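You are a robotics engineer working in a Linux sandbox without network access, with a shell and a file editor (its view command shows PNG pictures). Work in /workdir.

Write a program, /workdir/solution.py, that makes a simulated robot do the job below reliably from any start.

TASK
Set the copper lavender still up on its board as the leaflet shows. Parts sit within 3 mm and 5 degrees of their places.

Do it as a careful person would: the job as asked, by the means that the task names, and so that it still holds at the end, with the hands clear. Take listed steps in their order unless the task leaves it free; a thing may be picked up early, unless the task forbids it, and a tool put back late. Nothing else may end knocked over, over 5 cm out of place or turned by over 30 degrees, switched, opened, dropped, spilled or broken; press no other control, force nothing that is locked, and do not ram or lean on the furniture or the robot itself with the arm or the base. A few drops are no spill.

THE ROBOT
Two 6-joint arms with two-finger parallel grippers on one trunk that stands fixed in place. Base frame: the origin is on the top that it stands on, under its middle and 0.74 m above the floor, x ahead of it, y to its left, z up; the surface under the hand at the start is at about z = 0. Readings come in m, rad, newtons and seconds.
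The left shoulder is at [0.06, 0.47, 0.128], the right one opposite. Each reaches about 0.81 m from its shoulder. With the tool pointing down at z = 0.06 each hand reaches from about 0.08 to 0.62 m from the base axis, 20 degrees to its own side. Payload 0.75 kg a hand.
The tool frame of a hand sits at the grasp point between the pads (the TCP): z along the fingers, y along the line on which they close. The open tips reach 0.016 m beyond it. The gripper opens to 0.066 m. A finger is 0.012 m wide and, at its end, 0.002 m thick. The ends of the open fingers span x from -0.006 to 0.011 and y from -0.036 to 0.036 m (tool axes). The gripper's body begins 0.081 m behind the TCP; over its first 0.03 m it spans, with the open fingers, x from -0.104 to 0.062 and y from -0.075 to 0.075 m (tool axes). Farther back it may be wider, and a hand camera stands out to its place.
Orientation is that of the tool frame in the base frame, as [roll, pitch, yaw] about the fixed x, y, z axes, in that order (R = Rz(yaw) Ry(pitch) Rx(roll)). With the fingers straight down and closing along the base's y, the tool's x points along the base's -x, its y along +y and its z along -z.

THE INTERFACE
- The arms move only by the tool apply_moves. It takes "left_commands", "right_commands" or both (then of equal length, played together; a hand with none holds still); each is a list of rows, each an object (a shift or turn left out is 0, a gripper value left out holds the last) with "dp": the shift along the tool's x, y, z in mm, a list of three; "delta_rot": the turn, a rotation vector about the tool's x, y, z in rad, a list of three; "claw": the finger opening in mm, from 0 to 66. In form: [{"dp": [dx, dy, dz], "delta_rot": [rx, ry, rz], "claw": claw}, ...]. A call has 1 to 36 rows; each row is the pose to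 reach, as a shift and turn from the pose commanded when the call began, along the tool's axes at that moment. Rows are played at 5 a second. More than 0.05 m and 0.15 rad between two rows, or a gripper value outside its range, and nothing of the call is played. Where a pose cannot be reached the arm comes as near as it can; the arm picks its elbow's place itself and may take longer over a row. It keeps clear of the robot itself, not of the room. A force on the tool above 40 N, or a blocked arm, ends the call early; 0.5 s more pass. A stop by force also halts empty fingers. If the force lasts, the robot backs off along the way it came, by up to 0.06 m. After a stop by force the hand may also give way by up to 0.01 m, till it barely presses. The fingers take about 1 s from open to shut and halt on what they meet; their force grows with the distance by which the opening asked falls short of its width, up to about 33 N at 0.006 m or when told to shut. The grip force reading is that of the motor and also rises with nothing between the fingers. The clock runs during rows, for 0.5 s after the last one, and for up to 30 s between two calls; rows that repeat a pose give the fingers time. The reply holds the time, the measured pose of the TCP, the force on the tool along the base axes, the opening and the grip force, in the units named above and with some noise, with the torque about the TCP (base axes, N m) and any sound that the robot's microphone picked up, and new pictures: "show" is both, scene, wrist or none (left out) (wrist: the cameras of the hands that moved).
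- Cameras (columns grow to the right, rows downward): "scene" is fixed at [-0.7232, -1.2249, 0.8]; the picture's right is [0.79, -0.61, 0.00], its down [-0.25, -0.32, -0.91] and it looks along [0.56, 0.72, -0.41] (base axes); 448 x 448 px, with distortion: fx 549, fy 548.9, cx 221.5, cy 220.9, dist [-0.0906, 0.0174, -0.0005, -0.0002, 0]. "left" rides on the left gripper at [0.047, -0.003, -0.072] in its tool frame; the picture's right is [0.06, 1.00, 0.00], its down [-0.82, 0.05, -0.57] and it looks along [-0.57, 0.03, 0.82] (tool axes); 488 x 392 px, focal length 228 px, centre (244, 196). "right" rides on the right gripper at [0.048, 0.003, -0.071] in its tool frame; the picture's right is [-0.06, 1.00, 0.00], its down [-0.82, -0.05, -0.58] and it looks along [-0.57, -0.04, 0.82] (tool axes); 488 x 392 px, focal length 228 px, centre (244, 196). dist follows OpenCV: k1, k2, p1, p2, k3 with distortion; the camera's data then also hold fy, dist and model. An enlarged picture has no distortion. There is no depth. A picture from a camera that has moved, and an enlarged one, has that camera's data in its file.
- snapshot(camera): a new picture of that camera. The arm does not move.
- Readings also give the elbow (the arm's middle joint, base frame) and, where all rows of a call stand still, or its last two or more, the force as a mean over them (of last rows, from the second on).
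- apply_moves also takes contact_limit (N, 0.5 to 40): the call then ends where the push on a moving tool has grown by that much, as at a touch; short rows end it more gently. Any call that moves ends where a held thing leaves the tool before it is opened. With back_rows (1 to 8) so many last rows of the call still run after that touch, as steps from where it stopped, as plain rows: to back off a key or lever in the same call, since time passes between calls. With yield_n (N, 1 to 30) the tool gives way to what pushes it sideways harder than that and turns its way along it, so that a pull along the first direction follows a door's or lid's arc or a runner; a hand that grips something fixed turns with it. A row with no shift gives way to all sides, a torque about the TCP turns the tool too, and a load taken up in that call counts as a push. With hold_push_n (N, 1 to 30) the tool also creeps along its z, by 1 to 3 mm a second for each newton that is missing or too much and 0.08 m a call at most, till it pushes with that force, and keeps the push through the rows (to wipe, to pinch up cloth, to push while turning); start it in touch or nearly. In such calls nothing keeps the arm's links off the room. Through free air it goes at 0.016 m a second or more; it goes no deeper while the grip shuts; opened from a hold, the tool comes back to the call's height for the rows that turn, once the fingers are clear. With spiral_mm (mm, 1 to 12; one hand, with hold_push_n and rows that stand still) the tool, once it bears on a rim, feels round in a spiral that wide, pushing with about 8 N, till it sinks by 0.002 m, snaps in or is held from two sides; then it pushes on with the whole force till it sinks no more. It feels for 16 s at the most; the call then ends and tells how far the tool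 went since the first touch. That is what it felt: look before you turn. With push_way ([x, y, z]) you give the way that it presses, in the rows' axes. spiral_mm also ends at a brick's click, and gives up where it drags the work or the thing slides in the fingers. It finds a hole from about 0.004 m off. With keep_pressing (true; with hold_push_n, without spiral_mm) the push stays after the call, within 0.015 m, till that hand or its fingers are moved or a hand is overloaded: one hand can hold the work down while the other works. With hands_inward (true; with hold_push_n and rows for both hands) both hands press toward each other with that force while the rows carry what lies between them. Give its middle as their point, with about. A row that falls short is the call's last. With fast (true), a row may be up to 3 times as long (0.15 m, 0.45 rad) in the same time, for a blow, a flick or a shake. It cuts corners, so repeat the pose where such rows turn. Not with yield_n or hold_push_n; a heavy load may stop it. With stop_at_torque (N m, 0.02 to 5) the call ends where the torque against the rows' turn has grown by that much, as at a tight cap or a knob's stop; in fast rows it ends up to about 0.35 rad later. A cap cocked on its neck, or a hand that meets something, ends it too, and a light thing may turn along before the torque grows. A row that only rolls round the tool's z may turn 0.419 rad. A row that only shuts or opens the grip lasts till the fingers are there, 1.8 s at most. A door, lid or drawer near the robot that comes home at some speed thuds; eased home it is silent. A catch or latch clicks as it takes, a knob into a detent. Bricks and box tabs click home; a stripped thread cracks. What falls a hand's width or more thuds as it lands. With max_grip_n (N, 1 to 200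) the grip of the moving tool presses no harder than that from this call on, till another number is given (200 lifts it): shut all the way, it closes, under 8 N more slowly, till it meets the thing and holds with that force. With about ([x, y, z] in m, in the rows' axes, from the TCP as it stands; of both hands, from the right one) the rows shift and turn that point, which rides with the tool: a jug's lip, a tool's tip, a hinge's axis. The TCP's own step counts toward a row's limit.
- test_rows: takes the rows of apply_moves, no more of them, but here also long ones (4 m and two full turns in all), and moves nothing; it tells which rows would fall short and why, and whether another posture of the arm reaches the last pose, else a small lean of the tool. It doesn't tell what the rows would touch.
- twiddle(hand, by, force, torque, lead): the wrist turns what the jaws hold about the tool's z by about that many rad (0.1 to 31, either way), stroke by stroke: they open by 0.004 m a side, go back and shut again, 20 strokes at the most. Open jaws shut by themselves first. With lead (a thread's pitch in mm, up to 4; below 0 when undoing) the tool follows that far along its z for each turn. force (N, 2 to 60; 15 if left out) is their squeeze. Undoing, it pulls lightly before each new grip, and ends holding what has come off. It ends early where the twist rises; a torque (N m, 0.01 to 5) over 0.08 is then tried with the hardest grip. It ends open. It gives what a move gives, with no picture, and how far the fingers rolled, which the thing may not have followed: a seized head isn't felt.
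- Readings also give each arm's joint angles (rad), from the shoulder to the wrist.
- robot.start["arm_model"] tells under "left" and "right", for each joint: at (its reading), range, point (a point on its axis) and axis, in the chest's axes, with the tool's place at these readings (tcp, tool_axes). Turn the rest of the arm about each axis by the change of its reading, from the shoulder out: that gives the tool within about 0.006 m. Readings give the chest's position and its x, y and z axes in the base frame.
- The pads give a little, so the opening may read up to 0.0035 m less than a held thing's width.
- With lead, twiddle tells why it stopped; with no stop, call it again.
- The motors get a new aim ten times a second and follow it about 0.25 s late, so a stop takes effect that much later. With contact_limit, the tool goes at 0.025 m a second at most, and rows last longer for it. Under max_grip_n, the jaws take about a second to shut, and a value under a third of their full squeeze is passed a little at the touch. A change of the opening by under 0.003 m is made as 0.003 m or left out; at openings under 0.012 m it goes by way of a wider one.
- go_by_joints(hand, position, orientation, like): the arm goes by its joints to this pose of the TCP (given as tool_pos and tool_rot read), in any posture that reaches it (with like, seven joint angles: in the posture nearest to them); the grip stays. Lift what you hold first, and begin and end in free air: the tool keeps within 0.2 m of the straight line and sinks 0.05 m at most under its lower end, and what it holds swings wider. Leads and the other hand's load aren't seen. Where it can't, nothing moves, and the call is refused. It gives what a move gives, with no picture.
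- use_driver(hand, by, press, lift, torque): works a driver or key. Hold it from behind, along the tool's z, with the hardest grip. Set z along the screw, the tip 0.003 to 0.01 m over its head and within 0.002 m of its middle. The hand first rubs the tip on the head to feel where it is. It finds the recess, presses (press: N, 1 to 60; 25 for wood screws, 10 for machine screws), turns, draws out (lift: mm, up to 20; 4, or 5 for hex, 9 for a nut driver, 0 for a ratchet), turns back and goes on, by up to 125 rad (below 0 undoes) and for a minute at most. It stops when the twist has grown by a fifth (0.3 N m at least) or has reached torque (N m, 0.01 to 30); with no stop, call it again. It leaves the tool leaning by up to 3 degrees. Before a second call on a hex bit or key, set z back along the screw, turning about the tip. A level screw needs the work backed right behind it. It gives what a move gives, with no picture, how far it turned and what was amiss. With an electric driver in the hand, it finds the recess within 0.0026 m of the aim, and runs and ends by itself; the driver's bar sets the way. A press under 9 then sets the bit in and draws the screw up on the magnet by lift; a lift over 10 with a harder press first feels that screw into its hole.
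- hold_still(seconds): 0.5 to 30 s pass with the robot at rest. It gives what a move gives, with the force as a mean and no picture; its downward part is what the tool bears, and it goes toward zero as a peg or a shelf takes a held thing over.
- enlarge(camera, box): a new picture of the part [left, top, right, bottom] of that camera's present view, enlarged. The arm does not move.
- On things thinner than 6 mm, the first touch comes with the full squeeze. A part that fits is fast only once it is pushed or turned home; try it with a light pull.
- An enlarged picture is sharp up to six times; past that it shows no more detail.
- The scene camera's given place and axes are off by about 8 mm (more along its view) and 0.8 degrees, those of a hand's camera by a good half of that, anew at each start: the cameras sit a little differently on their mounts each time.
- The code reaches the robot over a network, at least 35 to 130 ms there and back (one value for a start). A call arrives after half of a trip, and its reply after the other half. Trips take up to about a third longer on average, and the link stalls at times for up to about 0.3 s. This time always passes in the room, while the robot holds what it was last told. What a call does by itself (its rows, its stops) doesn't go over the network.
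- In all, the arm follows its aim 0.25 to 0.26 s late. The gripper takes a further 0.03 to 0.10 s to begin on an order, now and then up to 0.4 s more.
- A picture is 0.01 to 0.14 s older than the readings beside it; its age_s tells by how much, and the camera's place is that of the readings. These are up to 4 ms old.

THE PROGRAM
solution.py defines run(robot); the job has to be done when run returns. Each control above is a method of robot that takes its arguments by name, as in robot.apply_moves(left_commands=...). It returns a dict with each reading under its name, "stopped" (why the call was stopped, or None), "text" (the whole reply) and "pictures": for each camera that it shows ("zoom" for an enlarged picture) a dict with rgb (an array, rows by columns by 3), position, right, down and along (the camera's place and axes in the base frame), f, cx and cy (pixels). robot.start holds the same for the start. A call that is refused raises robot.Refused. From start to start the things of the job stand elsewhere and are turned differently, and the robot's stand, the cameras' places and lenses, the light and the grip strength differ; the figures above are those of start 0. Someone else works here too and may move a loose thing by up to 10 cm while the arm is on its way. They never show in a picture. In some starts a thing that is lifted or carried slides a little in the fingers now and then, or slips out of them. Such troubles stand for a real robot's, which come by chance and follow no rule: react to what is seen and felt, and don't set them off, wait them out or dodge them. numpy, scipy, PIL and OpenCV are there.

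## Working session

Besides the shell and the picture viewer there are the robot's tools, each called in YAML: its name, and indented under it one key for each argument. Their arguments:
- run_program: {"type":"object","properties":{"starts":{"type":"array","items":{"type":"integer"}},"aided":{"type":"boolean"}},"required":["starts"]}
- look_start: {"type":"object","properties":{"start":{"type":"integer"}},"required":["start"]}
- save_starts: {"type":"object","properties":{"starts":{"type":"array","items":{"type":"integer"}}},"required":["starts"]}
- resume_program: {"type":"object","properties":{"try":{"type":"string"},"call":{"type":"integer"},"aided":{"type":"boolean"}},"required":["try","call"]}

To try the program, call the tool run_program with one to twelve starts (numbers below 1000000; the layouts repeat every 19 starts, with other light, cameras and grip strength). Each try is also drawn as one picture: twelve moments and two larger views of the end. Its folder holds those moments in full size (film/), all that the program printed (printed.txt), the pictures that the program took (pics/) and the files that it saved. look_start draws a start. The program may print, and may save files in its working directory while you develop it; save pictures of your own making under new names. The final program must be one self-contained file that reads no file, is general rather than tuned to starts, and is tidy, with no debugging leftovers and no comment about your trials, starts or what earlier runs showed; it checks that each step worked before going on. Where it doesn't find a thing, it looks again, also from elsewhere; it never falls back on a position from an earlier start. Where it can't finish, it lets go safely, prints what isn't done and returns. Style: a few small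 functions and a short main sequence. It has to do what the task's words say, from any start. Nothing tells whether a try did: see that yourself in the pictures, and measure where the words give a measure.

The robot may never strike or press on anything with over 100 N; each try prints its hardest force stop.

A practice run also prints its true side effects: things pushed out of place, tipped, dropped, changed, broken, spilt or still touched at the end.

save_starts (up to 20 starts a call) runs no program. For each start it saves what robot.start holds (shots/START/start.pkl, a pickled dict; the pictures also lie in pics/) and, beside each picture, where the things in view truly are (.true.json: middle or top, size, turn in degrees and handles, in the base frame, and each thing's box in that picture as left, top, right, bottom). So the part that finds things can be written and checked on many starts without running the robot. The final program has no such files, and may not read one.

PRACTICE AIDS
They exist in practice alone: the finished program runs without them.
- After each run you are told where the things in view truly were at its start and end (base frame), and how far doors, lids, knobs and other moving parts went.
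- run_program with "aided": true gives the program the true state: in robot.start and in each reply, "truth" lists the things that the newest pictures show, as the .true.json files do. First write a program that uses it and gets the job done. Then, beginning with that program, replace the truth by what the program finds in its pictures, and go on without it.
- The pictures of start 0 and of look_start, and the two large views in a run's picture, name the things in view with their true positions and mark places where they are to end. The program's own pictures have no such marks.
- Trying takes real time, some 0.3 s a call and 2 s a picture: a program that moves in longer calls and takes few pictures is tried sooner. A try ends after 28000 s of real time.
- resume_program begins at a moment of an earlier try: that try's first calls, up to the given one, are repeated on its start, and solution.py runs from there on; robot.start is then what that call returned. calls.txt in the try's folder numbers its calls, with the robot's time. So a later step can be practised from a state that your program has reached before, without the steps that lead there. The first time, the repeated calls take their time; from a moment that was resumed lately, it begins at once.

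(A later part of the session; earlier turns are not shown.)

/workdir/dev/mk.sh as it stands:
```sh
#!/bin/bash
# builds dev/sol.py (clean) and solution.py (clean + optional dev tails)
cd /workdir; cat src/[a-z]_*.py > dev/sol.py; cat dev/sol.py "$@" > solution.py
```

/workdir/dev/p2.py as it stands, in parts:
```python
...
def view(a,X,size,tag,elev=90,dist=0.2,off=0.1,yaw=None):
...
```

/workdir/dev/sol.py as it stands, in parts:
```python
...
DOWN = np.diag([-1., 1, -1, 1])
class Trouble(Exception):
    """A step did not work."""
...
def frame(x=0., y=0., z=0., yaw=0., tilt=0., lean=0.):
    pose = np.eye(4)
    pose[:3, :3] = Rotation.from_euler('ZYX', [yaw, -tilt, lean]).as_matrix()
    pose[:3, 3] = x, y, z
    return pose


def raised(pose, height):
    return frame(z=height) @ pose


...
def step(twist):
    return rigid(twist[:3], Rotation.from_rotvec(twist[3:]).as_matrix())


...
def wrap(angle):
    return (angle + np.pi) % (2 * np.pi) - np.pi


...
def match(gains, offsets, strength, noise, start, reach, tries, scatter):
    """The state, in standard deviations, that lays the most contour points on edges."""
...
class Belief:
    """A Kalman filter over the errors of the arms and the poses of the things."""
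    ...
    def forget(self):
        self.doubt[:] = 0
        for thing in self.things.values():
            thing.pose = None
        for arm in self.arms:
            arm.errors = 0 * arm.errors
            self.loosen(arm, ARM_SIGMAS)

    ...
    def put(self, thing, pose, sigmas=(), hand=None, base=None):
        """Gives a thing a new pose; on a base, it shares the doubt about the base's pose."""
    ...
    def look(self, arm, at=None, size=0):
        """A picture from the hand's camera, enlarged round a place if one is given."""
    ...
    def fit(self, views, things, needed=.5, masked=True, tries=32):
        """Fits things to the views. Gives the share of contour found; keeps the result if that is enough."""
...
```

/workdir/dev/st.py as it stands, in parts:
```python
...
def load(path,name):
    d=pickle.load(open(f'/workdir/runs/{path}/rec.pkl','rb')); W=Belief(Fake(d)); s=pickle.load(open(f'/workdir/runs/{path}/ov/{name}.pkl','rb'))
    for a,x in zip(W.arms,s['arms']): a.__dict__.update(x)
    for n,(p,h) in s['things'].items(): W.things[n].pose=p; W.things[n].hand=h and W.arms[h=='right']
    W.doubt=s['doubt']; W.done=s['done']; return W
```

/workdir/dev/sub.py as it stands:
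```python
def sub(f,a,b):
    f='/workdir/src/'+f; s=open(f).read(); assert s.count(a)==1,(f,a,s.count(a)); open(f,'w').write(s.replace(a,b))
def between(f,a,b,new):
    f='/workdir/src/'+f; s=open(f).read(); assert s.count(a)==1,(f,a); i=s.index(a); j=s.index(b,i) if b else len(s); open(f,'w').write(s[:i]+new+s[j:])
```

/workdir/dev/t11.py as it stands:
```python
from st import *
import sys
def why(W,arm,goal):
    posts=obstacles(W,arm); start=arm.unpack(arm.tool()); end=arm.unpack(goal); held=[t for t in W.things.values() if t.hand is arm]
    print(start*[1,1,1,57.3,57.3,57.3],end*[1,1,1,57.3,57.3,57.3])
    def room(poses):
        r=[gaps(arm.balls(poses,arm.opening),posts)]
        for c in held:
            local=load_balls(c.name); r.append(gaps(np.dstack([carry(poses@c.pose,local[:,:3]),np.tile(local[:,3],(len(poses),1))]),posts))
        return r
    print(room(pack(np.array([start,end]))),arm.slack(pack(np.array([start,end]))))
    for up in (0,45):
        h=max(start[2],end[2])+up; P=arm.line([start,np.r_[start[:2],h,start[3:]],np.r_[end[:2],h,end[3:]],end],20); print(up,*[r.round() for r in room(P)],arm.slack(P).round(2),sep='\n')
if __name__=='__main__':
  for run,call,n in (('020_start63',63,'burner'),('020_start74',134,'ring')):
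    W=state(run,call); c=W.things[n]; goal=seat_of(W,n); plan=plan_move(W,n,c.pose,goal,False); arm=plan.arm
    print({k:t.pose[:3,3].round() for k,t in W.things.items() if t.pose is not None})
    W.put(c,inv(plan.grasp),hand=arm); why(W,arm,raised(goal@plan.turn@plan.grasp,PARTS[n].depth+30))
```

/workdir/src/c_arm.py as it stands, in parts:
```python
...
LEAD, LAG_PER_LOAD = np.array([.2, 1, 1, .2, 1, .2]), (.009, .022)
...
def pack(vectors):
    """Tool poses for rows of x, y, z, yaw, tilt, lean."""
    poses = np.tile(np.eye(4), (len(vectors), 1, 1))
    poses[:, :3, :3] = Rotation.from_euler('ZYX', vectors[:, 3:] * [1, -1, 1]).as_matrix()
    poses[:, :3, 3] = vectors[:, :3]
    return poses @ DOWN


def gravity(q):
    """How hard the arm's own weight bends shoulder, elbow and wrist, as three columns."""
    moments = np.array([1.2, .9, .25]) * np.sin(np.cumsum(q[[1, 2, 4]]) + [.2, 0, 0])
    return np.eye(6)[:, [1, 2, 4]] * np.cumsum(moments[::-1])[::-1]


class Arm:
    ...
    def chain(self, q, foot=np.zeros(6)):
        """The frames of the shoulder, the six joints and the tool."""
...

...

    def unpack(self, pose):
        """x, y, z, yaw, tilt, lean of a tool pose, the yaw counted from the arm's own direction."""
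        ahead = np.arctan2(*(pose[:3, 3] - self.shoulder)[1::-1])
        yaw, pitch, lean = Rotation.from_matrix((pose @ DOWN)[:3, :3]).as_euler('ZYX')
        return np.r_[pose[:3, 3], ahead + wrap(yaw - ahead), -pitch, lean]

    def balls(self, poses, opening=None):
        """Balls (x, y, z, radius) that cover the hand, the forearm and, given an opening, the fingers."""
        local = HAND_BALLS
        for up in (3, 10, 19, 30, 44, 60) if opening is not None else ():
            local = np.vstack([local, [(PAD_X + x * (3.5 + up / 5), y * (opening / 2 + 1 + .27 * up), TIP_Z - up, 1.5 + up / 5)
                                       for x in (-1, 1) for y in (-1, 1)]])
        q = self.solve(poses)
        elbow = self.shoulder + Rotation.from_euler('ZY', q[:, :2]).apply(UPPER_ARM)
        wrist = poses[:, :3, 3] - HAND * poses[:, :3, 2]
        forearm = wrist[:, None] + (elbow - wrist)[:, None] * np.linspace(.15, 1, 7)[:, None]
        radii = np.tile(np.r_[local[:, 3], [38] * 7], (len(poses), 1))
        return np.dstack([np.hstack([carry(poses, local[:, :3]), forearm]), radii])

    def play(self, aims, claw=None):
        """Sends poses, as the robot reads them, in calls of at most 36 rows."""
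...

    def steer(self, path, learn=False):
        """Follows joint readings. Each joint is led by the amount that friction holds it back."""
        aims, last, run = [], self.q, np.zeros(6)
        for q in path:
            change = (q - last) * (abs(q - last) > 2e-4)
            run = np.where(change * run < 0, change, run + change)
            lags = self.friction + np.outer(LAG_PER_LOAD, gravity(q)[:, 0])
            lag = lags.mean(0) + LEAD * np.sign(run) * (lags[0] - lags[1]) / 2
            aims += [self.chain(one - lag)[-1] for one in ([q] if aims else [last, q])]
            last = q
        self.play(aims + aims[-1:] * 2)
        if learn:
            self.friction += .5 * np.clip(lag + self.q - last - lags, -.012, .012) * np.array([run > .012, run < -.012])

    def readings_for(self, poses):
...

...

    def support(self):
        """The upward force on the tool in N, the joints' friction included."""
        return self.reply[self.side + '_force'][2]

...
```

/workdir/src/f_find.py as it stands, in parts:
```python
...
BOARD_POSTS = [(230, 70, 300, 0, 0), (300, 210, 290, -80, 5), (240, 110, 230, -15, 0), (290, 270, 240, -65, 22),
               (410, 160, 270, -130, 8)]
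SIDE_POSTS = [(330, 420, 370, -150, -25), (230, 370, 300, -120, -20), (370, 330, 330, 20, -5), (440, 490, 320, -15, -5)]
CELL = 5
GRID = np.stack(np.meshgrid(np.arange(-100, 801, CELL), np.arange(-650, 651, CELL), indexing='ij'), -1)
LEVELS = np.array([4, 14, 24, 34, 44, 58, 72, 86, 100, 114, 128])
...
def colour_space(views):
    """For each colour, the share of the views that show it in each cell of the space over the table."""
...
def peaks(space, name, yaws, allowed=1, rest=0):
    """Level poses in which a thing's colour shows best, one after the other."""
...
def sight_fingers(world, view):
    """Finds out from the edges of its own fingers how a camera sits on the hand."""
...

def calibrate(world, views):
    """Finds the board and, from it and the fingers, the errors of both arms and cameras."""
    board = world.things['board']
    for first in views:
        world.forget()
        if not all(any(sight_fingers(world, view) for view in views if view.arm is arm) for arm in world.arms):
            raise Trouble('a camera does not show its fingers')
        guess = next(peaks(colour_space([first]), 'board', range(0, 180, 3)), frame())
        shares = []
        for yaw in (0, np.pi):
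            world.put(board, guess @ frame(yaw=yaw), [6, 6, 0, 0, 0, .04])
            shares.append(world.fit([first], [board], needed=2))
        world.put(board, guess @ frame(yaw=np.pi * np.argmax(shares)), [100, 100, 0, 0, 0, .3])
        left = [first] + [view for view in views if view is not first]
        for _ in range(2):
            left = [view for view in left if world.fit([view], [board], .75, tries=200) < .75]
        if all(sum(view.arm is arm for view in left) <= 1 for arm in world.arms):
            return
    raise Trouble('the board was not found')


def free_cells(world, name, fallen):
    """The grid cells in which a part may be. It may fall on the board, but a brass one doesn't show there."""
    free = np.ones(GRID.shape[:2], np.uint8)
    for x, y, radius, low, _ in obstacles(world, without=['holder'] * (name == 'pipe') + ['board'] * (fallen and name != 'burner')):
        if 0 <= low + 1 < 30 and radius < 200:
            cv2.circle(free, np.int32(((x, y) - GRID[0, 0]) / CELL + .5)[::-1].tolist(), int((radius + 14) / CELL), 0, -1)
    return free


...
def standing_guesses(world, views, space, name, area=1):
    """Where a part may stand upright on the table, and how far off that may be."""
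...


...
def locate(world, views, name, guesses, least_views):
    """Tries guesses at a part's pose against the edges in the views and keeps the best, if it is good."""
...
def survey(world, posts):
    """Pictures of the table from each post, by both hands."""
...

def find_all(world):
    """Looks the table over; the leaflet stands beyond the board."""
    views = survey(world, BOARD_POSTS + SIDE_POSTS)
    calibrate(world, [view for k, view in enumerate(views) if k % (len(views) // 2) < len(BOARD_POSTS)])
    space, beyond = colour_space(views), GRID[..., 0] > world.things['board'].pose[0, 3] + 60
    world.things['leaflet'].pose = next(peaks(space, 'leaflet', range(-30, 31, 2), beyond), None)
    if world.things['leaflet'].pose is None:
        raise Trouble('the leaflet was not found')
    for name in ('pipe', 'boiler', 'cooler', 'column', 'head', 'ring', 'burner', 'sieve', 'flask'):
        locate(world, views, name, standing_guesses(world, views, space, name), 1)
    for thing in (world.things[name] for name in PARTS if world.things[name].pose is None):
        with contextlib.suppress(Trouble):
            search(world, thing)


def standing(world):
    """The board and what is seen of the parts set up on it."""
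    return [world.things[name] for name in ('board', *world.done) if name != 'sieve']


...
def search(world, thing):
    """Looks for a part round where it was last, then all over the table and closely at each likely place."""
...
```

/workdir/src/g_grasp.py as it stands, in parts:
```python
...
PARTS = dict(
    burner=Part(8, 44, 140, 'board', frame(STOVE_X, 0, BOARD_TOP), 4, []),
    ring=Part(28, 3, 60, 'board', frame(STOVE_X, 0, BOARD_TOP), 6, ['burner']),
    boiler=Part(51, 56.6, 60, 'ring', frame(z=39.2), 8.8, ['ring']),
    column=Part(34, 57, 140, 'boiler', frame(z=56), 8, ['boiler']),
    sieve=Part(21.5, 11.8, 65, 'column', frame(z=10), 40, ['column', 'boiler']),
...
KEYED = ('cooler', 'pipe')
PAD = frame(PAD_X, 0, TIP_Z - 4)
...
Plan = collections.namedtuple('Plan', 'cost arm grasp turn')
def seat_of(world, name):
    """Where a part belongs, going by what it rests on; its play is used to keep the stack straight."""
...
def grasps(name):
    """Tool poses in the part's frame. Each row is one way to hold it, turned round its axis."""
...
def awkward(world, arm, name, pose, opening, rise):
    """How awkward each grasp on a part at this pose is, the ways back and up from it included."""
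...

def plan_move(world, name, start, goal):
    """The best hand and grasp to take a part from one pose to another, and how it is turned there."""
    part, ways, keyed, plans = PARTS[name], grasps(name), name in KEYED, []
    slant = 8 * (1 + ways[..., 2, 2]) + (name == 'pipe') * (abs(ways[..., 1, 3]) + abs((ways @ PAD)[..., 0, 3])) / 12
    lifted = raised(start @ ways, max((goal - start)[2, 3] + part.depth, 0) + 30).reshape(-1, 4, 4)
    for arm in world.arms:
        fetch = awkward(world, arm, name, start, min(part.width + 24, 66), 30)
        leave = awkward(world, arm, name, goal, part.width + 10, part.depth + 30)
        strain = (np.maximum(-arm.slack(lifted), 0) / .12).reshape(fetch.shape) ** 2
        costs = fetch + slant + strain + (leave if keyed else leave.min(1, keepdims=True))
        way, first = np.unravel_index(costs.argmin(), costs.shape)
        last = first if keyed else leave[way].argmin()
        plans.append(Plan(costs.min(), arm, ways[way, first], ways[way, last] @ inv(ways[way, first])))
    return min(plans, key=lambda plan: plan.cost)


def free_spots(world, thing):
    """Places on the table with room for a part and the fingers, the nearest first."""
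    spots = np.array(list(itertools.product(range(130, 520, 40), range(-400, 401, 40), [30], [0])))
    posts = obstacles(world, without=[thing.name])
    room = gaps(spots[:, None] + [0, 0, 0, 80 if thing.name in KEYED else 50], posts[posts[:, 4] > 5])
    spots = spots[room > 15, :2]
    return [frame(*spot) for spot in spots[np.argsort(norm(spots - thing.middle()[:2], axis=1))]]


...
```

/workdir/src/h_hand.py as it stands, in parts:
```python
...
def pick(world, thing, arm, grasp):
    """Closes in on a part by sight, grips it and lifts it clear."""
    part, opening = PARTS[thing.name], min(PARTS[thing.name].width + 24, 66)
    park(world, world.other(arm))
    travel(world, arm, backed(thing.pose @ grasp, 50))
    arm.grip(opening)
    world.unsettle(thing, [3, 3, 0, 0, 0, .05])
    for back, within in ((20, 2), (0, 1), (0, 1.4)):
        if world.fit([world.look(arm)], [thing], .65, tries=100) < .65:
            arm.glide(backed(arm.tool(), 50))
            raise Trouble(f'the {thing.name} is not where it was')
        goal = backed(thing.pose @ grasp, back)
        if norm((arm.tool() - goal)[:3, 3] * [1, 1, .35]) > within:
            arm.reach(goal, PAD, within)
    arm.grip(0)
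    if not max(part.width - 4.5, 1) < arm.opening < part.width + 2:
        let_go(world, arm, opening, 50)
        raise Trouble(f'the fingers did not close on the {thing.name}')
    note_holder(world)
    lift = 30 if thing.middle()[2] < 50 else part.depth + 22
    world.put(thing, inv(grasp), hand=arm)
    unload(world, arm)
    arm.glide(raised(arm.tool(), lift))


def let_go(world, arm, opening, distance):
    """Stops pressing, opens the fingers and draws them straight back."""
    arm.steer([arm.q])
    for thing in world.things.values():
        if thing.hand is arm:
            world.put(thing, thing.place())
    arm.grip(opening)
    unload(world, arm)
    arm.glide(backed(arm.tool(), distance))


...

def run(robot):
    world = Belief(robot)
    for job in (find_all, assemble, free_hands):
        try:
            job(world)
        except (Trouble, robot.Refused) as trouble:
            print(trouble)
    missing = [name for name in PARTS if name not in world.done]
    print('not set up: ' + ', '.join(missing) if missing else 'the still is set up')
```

View /workdir/view/a.png

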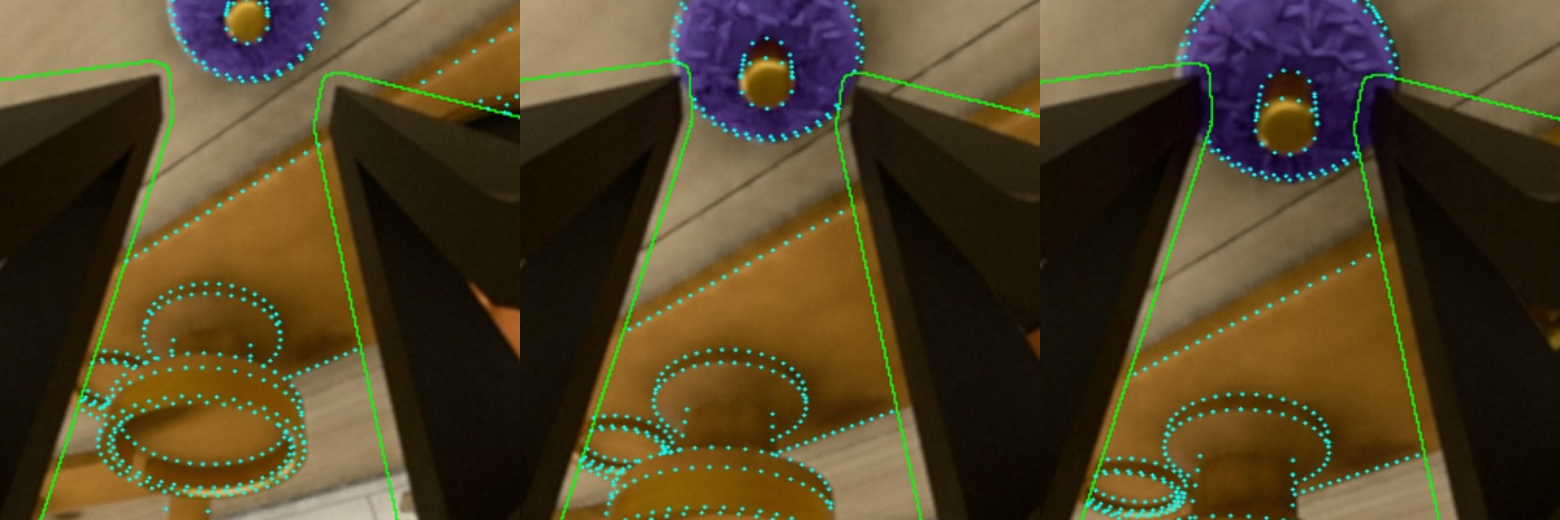

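View /workdir/view/b.png

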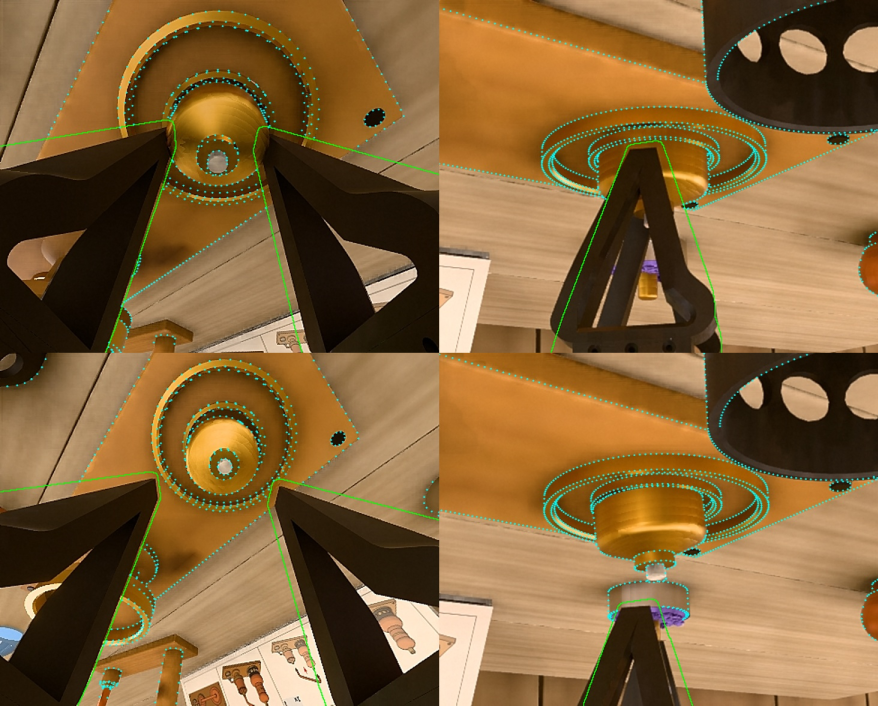

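```bash
cd /workdir/dev && cat > t19.py <<'E'
from rp import *
d=pickle.load(open(f'../runs/{sys.argv[1]}/rec.pkl','rb')); s=sys.argv[2]
for i in range(int(sys.argv[3]),int(sys.argv[4])):
    n,kw,o=d['log'][i]
    if s+'_commands' in kw:
        tr=o.get('truth') or []; tr=tr['things'] if isinstance(tr,dict) else tr
        print(i+1,len(kw[s+'_commands']),np.array(o[s+'_tool_pos'])*1000,np.degrees(o[s+'_tool_rot']),o[s+'_force'],o[s+'_gripper_width'],np.array(kw[s+'_commands'][-1]['dp']))
    else:
        tr=o.get('truth') or []; tr=tr['things'] if isinstance(tr,dict) else tr
        print(i+1,n,[(t['centre'],t.get('tilt')) for t in tr if sys.argv[5] in t['name']])
E
python t19.py 023_start102 left 58 68 burner; cd ../runs; for n in sieve boiler column; do grep -h -A1 "^[0-9]* pick  $n" 02[123]*/log.txt | grep " fit " | awk '{print $4}' | sort -n | head -14 | tr '\n' ' '; echo; done; grep -h "seated .* False" 02[23]*/log.txt | cut -c1-110
```

```text
59 enlarge [([0.369, 0.045, 0.043], 1)]
60 9 [374.8  40.4  45.3] [178.19   0.8  127.31] [0.8, -1.5, 2.9] 0.0418 [-0.65 -0.06  4.9 ]
61 8 [374.8  40.5  36.9] [178.19   0.92 127.31] [0.3, -2.6, 9.7] 0.0418 [ 0.05 -0.37 10.88]
62 snapshot [([0.37, 0.044, 0.03], 0)]
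63 enlarge [([0.37, 0.044, 0.03], 0)]
64 4 [375.   37.7  41.2] [177.62   1.32 127.2 ] [-6.3, 9.0, -2.6] 0.0418 [ -4.46  -1.45 -18.1 ]
65 4 [374.8  37.   41.3] [177.79   1.32 127.31] [-3.7, 5.5, -2.3] 0.0557 [-0.  0.  0.]
66 11 [373.8  35.7  82.4] [177.39   1.72 127.48] [0.4, -0.7, -6.1] 0.0557 [ -5.05   0.08 -57.37]
67 snapshot [([0.37, 0.043, 0.032], 6)]
68 enlarge [([0.37, 0.043, 0.032], 6)]
0.79 0.8 0.8 0.81 0.81 0.81 0.82 0.82 0.82 0.83 0.83 0.83 0.83 0.84 
0.18 0.24 0.76 0.85 0.86 0.86 0.86 0.88 0.88 0.89 0.89 0.89 0.9 0.9 
0.32 0.83 0.86 0.88 0.89 0.89 0.9 0.91 0.91 0.91 0.92 0.92 0.92 0.92 
69   seated burner False [ 1.36 -1.27  1.8 ] [-2.9 -3.2  0.1] support 16.5
75   seated burner False [ 1.5  -1.21  1.77] [-2.9 -3.4  0.1] support 18.1
81   seated burner False [ 1.58 -1.06  1.87] [-2.7 -3.6  0.1] support 17.6
68   seated burner False [3.47 0.82 2.99] [ 1.3 -5.4 -0.1] support 
291   seated flask False [0.97 1.12 0.9 ] [ 3.  -1.9 -0. ] support 14.4
74   seated burner False [ 0.67 -1.86  1.63] [-3.8 -1.3  0. ] support 19.2
80   seated burner False [ 0.65 -1.88  1.66] [-3.7 -1.2  0. ] support 25.5
86   seated burner False [ 0.7  -1.68  1.72] [-3.5 -1.4  0. ] support 23.6
```

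```bash
cd /workdir/dev && cat > t20.py <<'E'
from rp import *
import re,collections
np.set_printoptions(precision=1,suppress=True,linewidth=200)
for p in sys.argv[1:]:
  rows=collections.defaultdict(list)
  for f in sorted(glob.glob(f'../runs/{p}_*/rec.pkl')):
    d=pickle.load(open(f,'rb')); name=None
    for l in open(f.replace('rec.pkl','log.txt')):
        m=re.match(r'\d+ place\s+(\w+)',l)
        if m: name=m[1]
        m=re.match(r'(\d+) let_go\s+(\w+)',l)
        if m:
            i,s=int(m[1]),m[2]
            j=max(k for k in range(i) if s+'_commands' in d['log'][k][1])
            P=[np.array(d['log'][k][2][s+'_tool_pos'])*1000 for k in (j,i,i+1)]; F=[d['log'][k][2][s+'_force'][2] for k in (j,i,i+1)]
            rows[name].append([norm((P[1]-P[0])[:2]),(P[1]-P[0])[2],norm((P[2]-P[1])[:2]),(P[2]-P[1])[2],norm(d['log'][i][1][s+'_commands'][-1]['dp']),*F])
    del d
  for n,v in rows.items():
    v=np.array(v); print(p,n,len(v),*[f'{t} {np.percentile(v[:,k],[0,50,100])}' for k,t in enumerate('xy z oxy oz dp F0 F1'.split())])
E
python t20.py 022 023
```

```text
022 burner 12 xy [0.1 0.5 1.4] z [0.  0.2 1.8] oxy [0.2 0.3 3.1] oz [-0.1  0.1  0.4] dp [ 4.9  9.6 15.6] F0 [ 3.5 10.8 19.3] F1 [-3.1 -0.5  4.5]
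022 ring 12 xy [0.  0.2 1.2] z [-0.2  0.   1.4] oxy [0.1 0.2 1. ] oz [-0.2  0.1  0.4] dp [ 3.1  7.5 11.8] F0 [-2.4  7.  12.5] F1 [-4.  -1.6  3.9]
022 boiler 12 xy [0.  0.3 1. ] z [-0.2  0.   2.1] oxy [0.1 0.3 0.8] oz [0.  0.1 0.6] dp [ 6.5  9.8 23. ] F0 [ 5.9 11.3 17.4] F1 [-5.9 -1.4  1.1]
022 column 12 xy [0.  0.4 1. ] z [-0.4  0.1  1.5] oxy [0.  0.4 1.2] oz [-0.4  0.   0.3] dp [ 4.1  8.2 11.2] F0 [ 4.   8.6 16.3] F1 [-6.4 -3.8  6.2]
022 sieve 12 xy [0.  0.2 1.1] z [-0.3  0.1  0.5] oxy [0.1 0.4 1.1] oz [-0.1  0.2  1.7] dp [ 2.7  5.7 13.2] F0 [ 3.2 10.4 18.3] F1 [-6.  -1.3  4. ]
022 head 12 xy [0.1 0.5 0.9] z [-0.1  0.1  1.9] oxy [0.  0.4 1.4] oz [-2.3  0.   0.5] dp [ 3.1  9.  11.7] F0 [1.7 5.5 8.8] F1 [-8.7  1.4 10.2]
022 flask 12 xy [0.1 0.4 0.9] z [-0.1  0.1  0.8] oxy [0.  0.5 2.5] oz [-0.2  0.2  0.4] dp [ 8.2 10.4 18.2] F0 [ 5.2 11.7 14.7] F1 [-3.4 -0.4  5. ]
022 cooler 13 xy [0.  0.2 0.5] z [-0.5  0.1  2.8] oxy [0.1 0.3 0.8] oz [-0.3  0.   1.3] dp [ 2.4  6.2 14.4] F0 [ 2.6  7.1 12.7] F1 [-7.8 -1.8  1.3]
022 pipe 14 xy [0.1 0.4 0.8] z [-0.5 -0.   0.3] oxy [0.  0.4 1.1] oz [-0.4  0.3  2.4] dp [ 6.9 11.  20.9] F0 [ 4.   6.8 15.7] F1 [-9.4 -2.3  4.9]
022 None 1 xy [0.1 0.1 0.1] z [0. 0. 0.] oxy [0.9 0.9 0.9] oz [0.1 0.1 0.1] dp [10.8 10.8 10.8] F0 [23.9 23.9 23.9] F1 [-0.4 -0.4 -0.4]
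023 None 1 xy [0.2 0.2 0.2] z [0.1 0.1 0.1] oxy [0.3 0.3 0.3] oz [0.2 0.2 0.2] dp [9.6 9.6 9.6] F0 [18.8 18.8 18.8] F1 [-2.7 -2.7 -2.7]
023 burner 13 xy [0.1 0.3 2.8] z [0.  0.2 4.3] oxy [0.1 0.3 1.5] oz [0.1 0.3 0.6] dp [11.6 15.4 21. ] F0 [ 8.1 12.8 19. ] F1 [-3.8 -1.9 -0.8]
023 ring 12 xy [0.1 0.2 0.8] z [-0.2  0.1  0.2] oxy [0.  0.3 1.1] oz [0.  0.2 0.5] dp [10.4 11.8 16.2] F0 [ 2.   7.6 13.9] F1 [-4.5 -2.7 -0.8]
023 boiler 12 xy [0.1 0.3 0.7] z [0.  0.1 0.3] oxy [0.1 0.5 1.1] oz [-0.3  0.2  0.7] dp [ 9.2 13.4 19.3] F0 [10.5 12.1 18.5] F1 [-5.1 -2.1  2.3]
023 column 12 xy [0.1 0.3 0.9] z [-0.3  0.2  0.9] oxy [0.1 0.4 0.7] oz [0.  0.2 1.3] dp [ 3.2 10.8 14.1] F0 [ 2.4  8.1 16.9] F1 [-4.9 -2.2  3.4]
023 sieve 11 xy [0.  0.5 1.2] z [0.  0.2 0.2] oxy [0.  0.3 0.8] oz [0.1 0.2 0.6] dp [ 3.1  4.8 13.5] F0 [ 5.8  8.9 15.1] F1 [-4.3 -1.4  0.5]
023 head 11 xy [0.1 0.2 1.9] z [-0.3  0.1  0.1] oxy [0.  0.3 2.9] oz [0.  0.2 1.2] dp [2.9 5.5 8.7] F0 [3.2 6.  9.7] F1 [-7.9 -0.4  6.5]
023 flask 11 xy [0.1 0.6 1.4] z [-0.2  0.1  1.1] oxy [0.1 0.6 3.5] oz [-0.1  0.2  1. ] dp [11.3 13.7 18.2] F0 [ 3.7 11.4 15.4] F1 [-4.3 -2.8 -1.5]
023 cooler 12 xy [0.  0.3 0.8] z [-0.1  0.1  0.5] oxy [0.2 0.6 1.5] oz [-1.5  0.4  1.2] dp [ 5.4 11.7 14.1] F0 [ 1.6  8.7 15.2] F1 [-9.1 -2.9  4. ]
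023 pipe 11 xy [0.1 0.4 1.1] z [-0.3  0.3  1.9] oxy [0.  0.5 1.6] oz [-0.1  0.6  2.2] dp [ 3.8  6.2 14.5] F0 [3.8 6.3 8.5] F1 [-8.  -3.7  8.4]
```

```bash
cd /workdir/dev && python - <<'E'
from sub import *
sub('c_arm.py','''    def steer(self, path, learn=False):
''','''    def lags(self, q):
        """How far each joint stays off its aim when it turns up and when it turns down."""
        return self.friction + np.outer(LAG_PER_LOAD, gravity(q)[:, 0])

    def steer(self, path, learn=False):
''')
sub('c_arm.py','lags = self.friction + np.outer(LAG_PER_LOAD, gravity(q)[:, 0])\n            lag =','lags = self.lags(q)\n            lag =')
sub('c_arm.py','''    def support(self):''','''    def relax(self):
        """Eases the aim back toward where the joints are at rest, so that the tool stops pressing."""
        change = between(self.aim, self.chain(self.q - self.lags(self.q).mean(0))[-1])
        self.play([self.aim @ step(share * change) for share in (.2, .4, .55, .7)])

    def support(self):''')
sub('h_hand.py','arm.steer([arm.q])','arm.relax()')
sub('h_hand.py','''    for back, within in ((20, 2), (0, 1), (0, 1.4)):
        if world.fit([world.look(arm)], [thing], .65, tries=100) < .65:''','''    for back, within, needed in ((20, 2, .65), (0, 1, .45), (0, 1.4, .45)):
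        if world.fit([world.look(arm)], [thing], needed, tries=100) < needed:''')
E
cd ../runs; grep -B24 -A16 "^69   seated burner False" 02[23]*/log.txt | cut -c1-200 | cut -d- -f2- | head -70
```

```text
38    cooler (array([ 241.71, -194.82,   -0.02]), 174)
38    pipe (array([ 382.64, -406.56,   -0.01]), -62)
38    holder (array([ 382.64, -406.56,   -0.01]), -62)
38    leaflet (array([605., -55.,   0.]), 2)
38    fingers None
38 move_part  burner 
38 plan_move  burner  
38   plan 0.5 left tilt 20
38 pick  burner left 
42   fit burner 0.99 at [503.24  30.49  -0.05] d [-0.27  0.38  0.01] [-0.  0. -0.]
44   reach 2 [-5.4 -5.8  2.5] [-0.8 -1.3  1.2] turn [-0.1 -0.2  0.3]
45   fit burner 0.99 at [503.12  30.49  -0.05] d [-0.11  0.    0.  ] [0. 0. 0.]
50   reach 5 [-1.7 -0.6 -2. ] [ 1.3 -1.2  2.4] [-0.5  0.4 -3.8] [-0.5  1.  -3.4] [-0.4 -0.3 -0.7] turn [-0.   0.1  0.6]
51   fit burner 0.97 at [503.03  30.55  -0.05] d [-0.09  0.06 -0.  ] [-0.  0. -0.]
53   width 41.8
53 place  burner 
54 look_out  right    
56   post [ 495.83 -144.29   88.05  131.65   34.43    0.44]
58   fit burner 0.95 at [360.32  -4.23  38.7 ] d [-0.61 -0.94  3.12] [-0.2  0.2  0.1]
60   reach 2 [-5.5 -3.3  0.4] [-1.5 -0.9  0.1] turn [ 0.3 -0.2 -0.7]
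62   fit burner 0.94 at [365.81  -3.65  26.63] d [ 0.63  0.32 -1.53] [-0.2 -0.2  0. ]
63   reach 1 [-0.4 -0.1  0.1] turn [ 0.3 -0.1 -0.3]
63 lower  burner 
69   fit burner 0.93 at [367.31  -4.48  15.8 ] d [ 0.23 -0.19  0.17] [-2.5 -2.4  0.1]
1.27  1.8 ] [-2.9 -3.2  0.1] support 16.5
75   fit burner 0.93 at [367.38  -4.44  15.77] d [-0.19  0.09 -0.03] [ 0.4  0.1 -0.1]
75   seated burner False [ 1.5  -1.21  1.77] [-2.9 -3.4  0.1] support 18.1
81   fit burner 0.92 at [367.44  -4.09  15.87] d [0.09 0.07 0.12] [ 0.2 -0.1 -0.1]
81   seated burner False [ 1.58 -1.06  1.87] [-2.7 -3.6  0.1] support 17.6
84   reach 2 [ 0.9 -2.   1.8] [-0.6  1.2 -1.7] turn [ 0.5  0.2 -0.7]
86   fit burner 0.92 at [365.66  -1.22  26.77] d [0.05 0.34 0.21] [ 0.8  0.8 -0. ]
88   reach 2 [-0.3  0.1 -3.1] [-0.2 -0.5 -0.1] turn [ 0.4  0.1 -0.6]
88 lower  burner 
92   fit burner 0.94 at [366.3   -3.29  14.49] d [-0.01 -0.46 -0.29] [-0.1 -0.3 -0. ]
92   seated burner True [ 0.24 -0.54  0.49] [-0.  -0.5  0. ] support 8.2
92 let_go  left  
97   fit burner 0.89 at [365.42  -3.09  14.65] d [-0.45  0.11 -0.11] [0.1 1.6 0. ]
97   seated burner True [-0.47 -1.24  0.65] [-0.6  0.7 -0. ] support 
97 move_part  ring 
97 plan_move  ring  
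97   plan 0.0 left tilt 0
```

```bash
cd /workdir/dev && python - <<'E'
from sub import *
between('c_arm.py','    def unpack(self, pose):','    def balls(','''    def unpack(self, poses):
        """x, y, z, yaw, tilt, lean of tool poses, the yaw counted from the arm's own direction."""
        x, y, z = poses[..., :3, 3].T
        ahead = np.arctan2(y - self.shoulder[1], x - self.shoulder[0])
        yaw, pitch, lean = Rotation.from_matrix((poses @ DOWN)[..., :3, :3]).as_euler('ZYX').T
        return np.array([x, y, z, ahead + wrap(yaw - ahead), -pitch, lean]).T

''')
between('g_grasp.py','def plan_move(','def free_spots(','''def strain(arm, name, start, goal):
    """How much each grasp overstrains the joints at the height of the carry and, if the part must turn, halfway."""
    ways, over = grasps(name).reshape(-1, 4, 4), raised(goal, PARTS[name].depth + 30)
    lifted = raised(start @ ways, max((over - start)[2, 3], 30))
    slack = arm.slack(lifted)
    if name in KEYED:
        slack = np.minimum(slack, arm.slack(pack((arm.unpack(lifted) + arm.unpack(over @ ways)) / 2)))
    return (np.minimum(slack, 0) / .12).reshape(grasps(name).shape[:2]) ** 2


def plan_move(world, name, start, goal):
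    """The best hand and grasp to take a part from one pose to another, and how it is turned there."""
    part, ways, keyed, plans = PARTS[name], grasps(name), name in KEYED, []
    slant = 8 * (1 + ways[..., 2, 2]) + (name == 'pipe') * (abs(ways[..., 1, 3]) + abs((ways @ PAD)[..., 0, 3])) / 12
    for arm in world.arms:
        fetch = awkward(world, arm, name, start, min(part.width + 24, 66), 30)
        leave = awkward(world, arm, name, goal, part.width + 10, part.depth + 30)
        costs = slant + fetch + strain(arm, name, start, goal) + (leave if keyed else leave.min(1, keepdims=True))
        way, first = np.unravel_index(costs.argmin(), costs.shape)
        last = first if keyed else leave[way].argmin()
        plans.append(Plan(costs.min(), arm, ways[way, first], ways[way, last] @ inv(ways[way, first])))
    return min(plans, key=lambda plan: plan.cost)


''')
between('f_find.py','def calibrate(','def free_cells(','''def calibrate(world, views):
    """Finds the board and, from it and the fingers, the errors of both arms and cameras. Tells whether it did."""
    board = world.things['board']
    for first in views:
        world.forget()
        if not all(any(sight_fingers(world, view) for view in views if view.arm is arm) for arm in world.arms):
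            break
        guess = next(peaks(colour_space([first]), 'board', range(0, 180, 3)), frame())
        shares = []
        for yaw in (0, np.pi):
            world.put(board, guess @ frame(yaw=yaw), [6, 6, 0, 0, 0, .04])
            shares.append(world.fit([first], [board], needed=2))
        world.put(board, guess @ frame(yaw=np.pi * np.argmax(shares)), [100, 100, 0, 0, 0, .3])
        left = [first] + [view for view in views if view is not first]
        for _ in range(2):
            left = [view for view in left if world.fit([view], [board], .75, tries=200) < .75]
        if all(sum(view.arm is arm for view in left) <= 1 for arm in world.arms):
            return True
    world.forget()
    return False


''')
between('f_find.py','def find_all(','def standing(','''def overview(world):
    """Finds the board and the leaflet that stands beyond it, if need be from other posts. Gives the views."""
    board, leaflet = world.things['board'], world.things['leaflet']
    for shift in POST_SHIFTS:
        views = survey(world, np.add(BOARD_POSTS, shift))
        if calibrate(world, views):
            views += survey(world, np.add(SIDE_POSTS, shift))
            beyond = GRID[..., 0] > board.pose[0, 3] + 60
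            leaflet.pose = next(peaks(colour_space(views), 'leaflet', range(-30, 31, 2), beyond), None)
            if leaflet.pose is not None:
                return views
    raise Trouble('the board and its leaflet were not found')


def find_all(world):
    """Looks the table over, and searches for each part that this doesn't show."""
    views = overview(world)
    space = colour_space(views)
    for name in ('pipe', 'boiler', 'cooler', 'column', 'head', 'ring', 'burner', 'sieve', 'flask'):
        locate(world, views, name, standing_guesses(world, views, space, name), 1)
    for thing in (world.things[name] for name in PARTS if world.things[name].pose is None):
        with contextlib.suppress(Trouble):
            search(world, thing)


''')
sub('f_find.py','CELL = 5\n','POST_SHIFTS = [(0, 0, 0, 0, 0), (25, -30, 20, 12, 0), (-20, 35, 15, -12, 0)]\nCELL = 5\n')
between('h_hand.py','def run(robot):',None,'''def run(robot):
    world = Belief(robot)
    for steps in ((find_all, assemble), (free_hands,)):
        try:
            for do in steps:
                do(world)
        except (Trouble, robot.Refused) as trouble:
            print(trouble)
    missing = [name for name in PARTS if name not in world.done]
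    print('not set up: ' + ', '.join(missing) if missing else 'the still is set up')
''')
E
cd ..; bash dev/mk.sh dev/log.py dev/rec.py; cd dev; cat > t16.py <<'E'
from t11 import *
np.set_printoptions(precision=1,suppress=True,linewidth=200)
for run,tag,n in (('022_start80','244.move_part','cooler'),('022_start80','308.move_part','pipe')):
    W=load(run,tag); t=W.things[n]; goal=seat_of(W,n); p=plan_move(W,n,t.pose,goal); print(p.cost,p.arm.side)
    a=p.arm; a.q=a.readings_for(raised(t.pose@p.grasp,30)[None])[0]; a.opening=17; W.put(t,inv(p.grasp),hand=a); why(W,a,raised(goal@p.grasp,41))
E
OMP_NUM_THREADS=1 python t16.py
cat > fail1.py <<'E'


# ---- development only: makes the first one or two overviews fail
_calibrate = calibrate; _FAILS = [int(_os.getcwd().split('start')[-1]) % 3]
def calibrate(world, views):
    if _FAILS[0]: _FAILS[0] -= 1; world.forget(); return False
    r = _calibrate(world, views); print('calibrated', r); return r
E
```

```text
3.6150956793981863 left
[461.9  41.9 121.2  21.4  40.1   0.1] [ 329.2   62.   194.2 -159.1   40.     0. ]
[array([-58.7, -28.9], dtype=float32), array([ 30. , -34.2], dtype=float32)] [0.3 0.2]
0
[-57. -39. -31. -21. -21. -19. -14. -15. -15. -17. -22. -24. -24. -21. -15. -13. -16. -19. -22. -24. -25. -25. -24. -22. -20. -18. -17. -17. -19. -22. -25. -26. -27. -31. -33. -34. -37. -36. -33.
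 -30. -28. -29. -29. -29. -29.]
[ 48.  45.  44.  44.  42.  39.  38.  37.  36.  32.  29.  26.  24.  23.  23.  21.  17.  14.  10.   7.   5.   3.  -1.  -6. -11. -15. -16. -16. -16. -16. -16. -16. -16. -20. -23. -27. -30. -34. -37.
 -36. -37. -34. -32. -34. -34.]
[ 0.2  0.2  0.1 -0.   0.1  0.3  0.4  0.5  0.5  0.6  0.7  0.7  0.6  0.6  0.5  0.5  0.4  0.4  0.4  0.4  0.4  0.4  0.4  0.4  0.5  0.5  0.6  0.6  0.7  0.8  0.8  0.8  0.8  0.7  0.7  0.7  0.6  0.6  0.5
  0.5  0.4  0.3  0.3  0.2  0.2]
45
[-56. -36. -31. -16.  -4.   3.   3.   6.   8.   0.  -7. -11. -12. -12. -12. -12. -10.  -6.   1.   8.  13.  11.   9.   7.   6.   4.   2.   1.  -2.  -2.  -5.  -5.  -5.  -5.  -5.  -5.  -5.  -6.  -6.
  -6.  -6.  -6.  -6.  -6.  -6.  -6. -21. -30. -29.]
[ 50.  45.  44.  44.  45.  44.  42.  40.  38.  37.  36.  32.  29.  26.  24.  23.  23.  21.  17.  14.  10.   7.   5.   3.  -1.  -6. -11. -15. -15. -15. -15. -15. -15. -15. -15. -15. -15. -15. -15.
 -15. -15. -15. -15. -15. -15. -15. -21. -22. -34.]
[ 0.2  0.1  0.1 -0.1 -0.3 -0.4 -0.2  0.   0.2  0.3  0.4  0.5  0.5  0.6  0.6  0.7  0.6  0.6  0.6  0.5  0.5  0.5  0.5  0.5  0.6  0.6  0.6  0.7  0.7  0.8  0.8  0.7  0.7  0.7  0.6  0.6  0.6  0.5  0.5
  0.4  0.3  0.3  0.2  0.2  0.1 -0.   0.1  0.2  0.2]
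4.745817828558042 right
[ 440.9 -187.5  125.7   59.7   32.   -22. ] [321.9 103.6 260.6  94.5  32.  -21.9]
[array([ 60. , -52.6], dtype=float32), array([ 20. , -11.1], dtype=float32)] [0.2 0.1]
0
[ 60.  60.  60.  60.  60.  60.  60.  60.  60.  60.  60.  57.  41.  25.  10.  -5. -19. -32. -42. -55. -63. -56. -59. -63. -53. -53.]
[ 39.  58.  60.  60.  60.  60.  60.  60.  60.  60.  60.  60.  40.  20.   1. -11. -11. -12. -12. -11. -10. -11. -10. -11. -11. -11.]
[0.2 0.3 0.4 0.4 0.5 0.6 0.6 0.6 0.6 0.6 0.6 0.6 0.6 0.7 0.7 0.7 0.7 0.7 0.6 0.6 0.5 0.4 0.3 0.2 0.1 0.1]
45
[ 60.  60.  60.  60.  60.  60.  60.  60.  60.  60.  60.  60.  60.  57.  41.  25.  10.  -5. -19. -32. -35. -35. -35. -33. -32. -36. -52. -45. -50. -53.]
[ 40.  60.  60.  60.  60.  60.  60.  60.  60.  60.  60.  60.  60.  60.  40.  20.   1. -17. -20. -20. -20. -20. -20. -21. -19. -22. -20. -15.  -8. -11.]
[ 0.3  0.3  0.4  0.4  0.5  0.6  0.6  0.7  0.8  0.8  0.8  0.8  0.8  0.7  0.7  0.7  0.6  0.6  0.5  0.5  0.4  0.3  0.3  0.2  0.1 -0.1 -0.4 -0.1  0.   0.1]
```

```bash
cd /workdir; bash dev/mk.sh dev/log.py dev/fail1.py dev/rec.py
```

```text
(no output)
```

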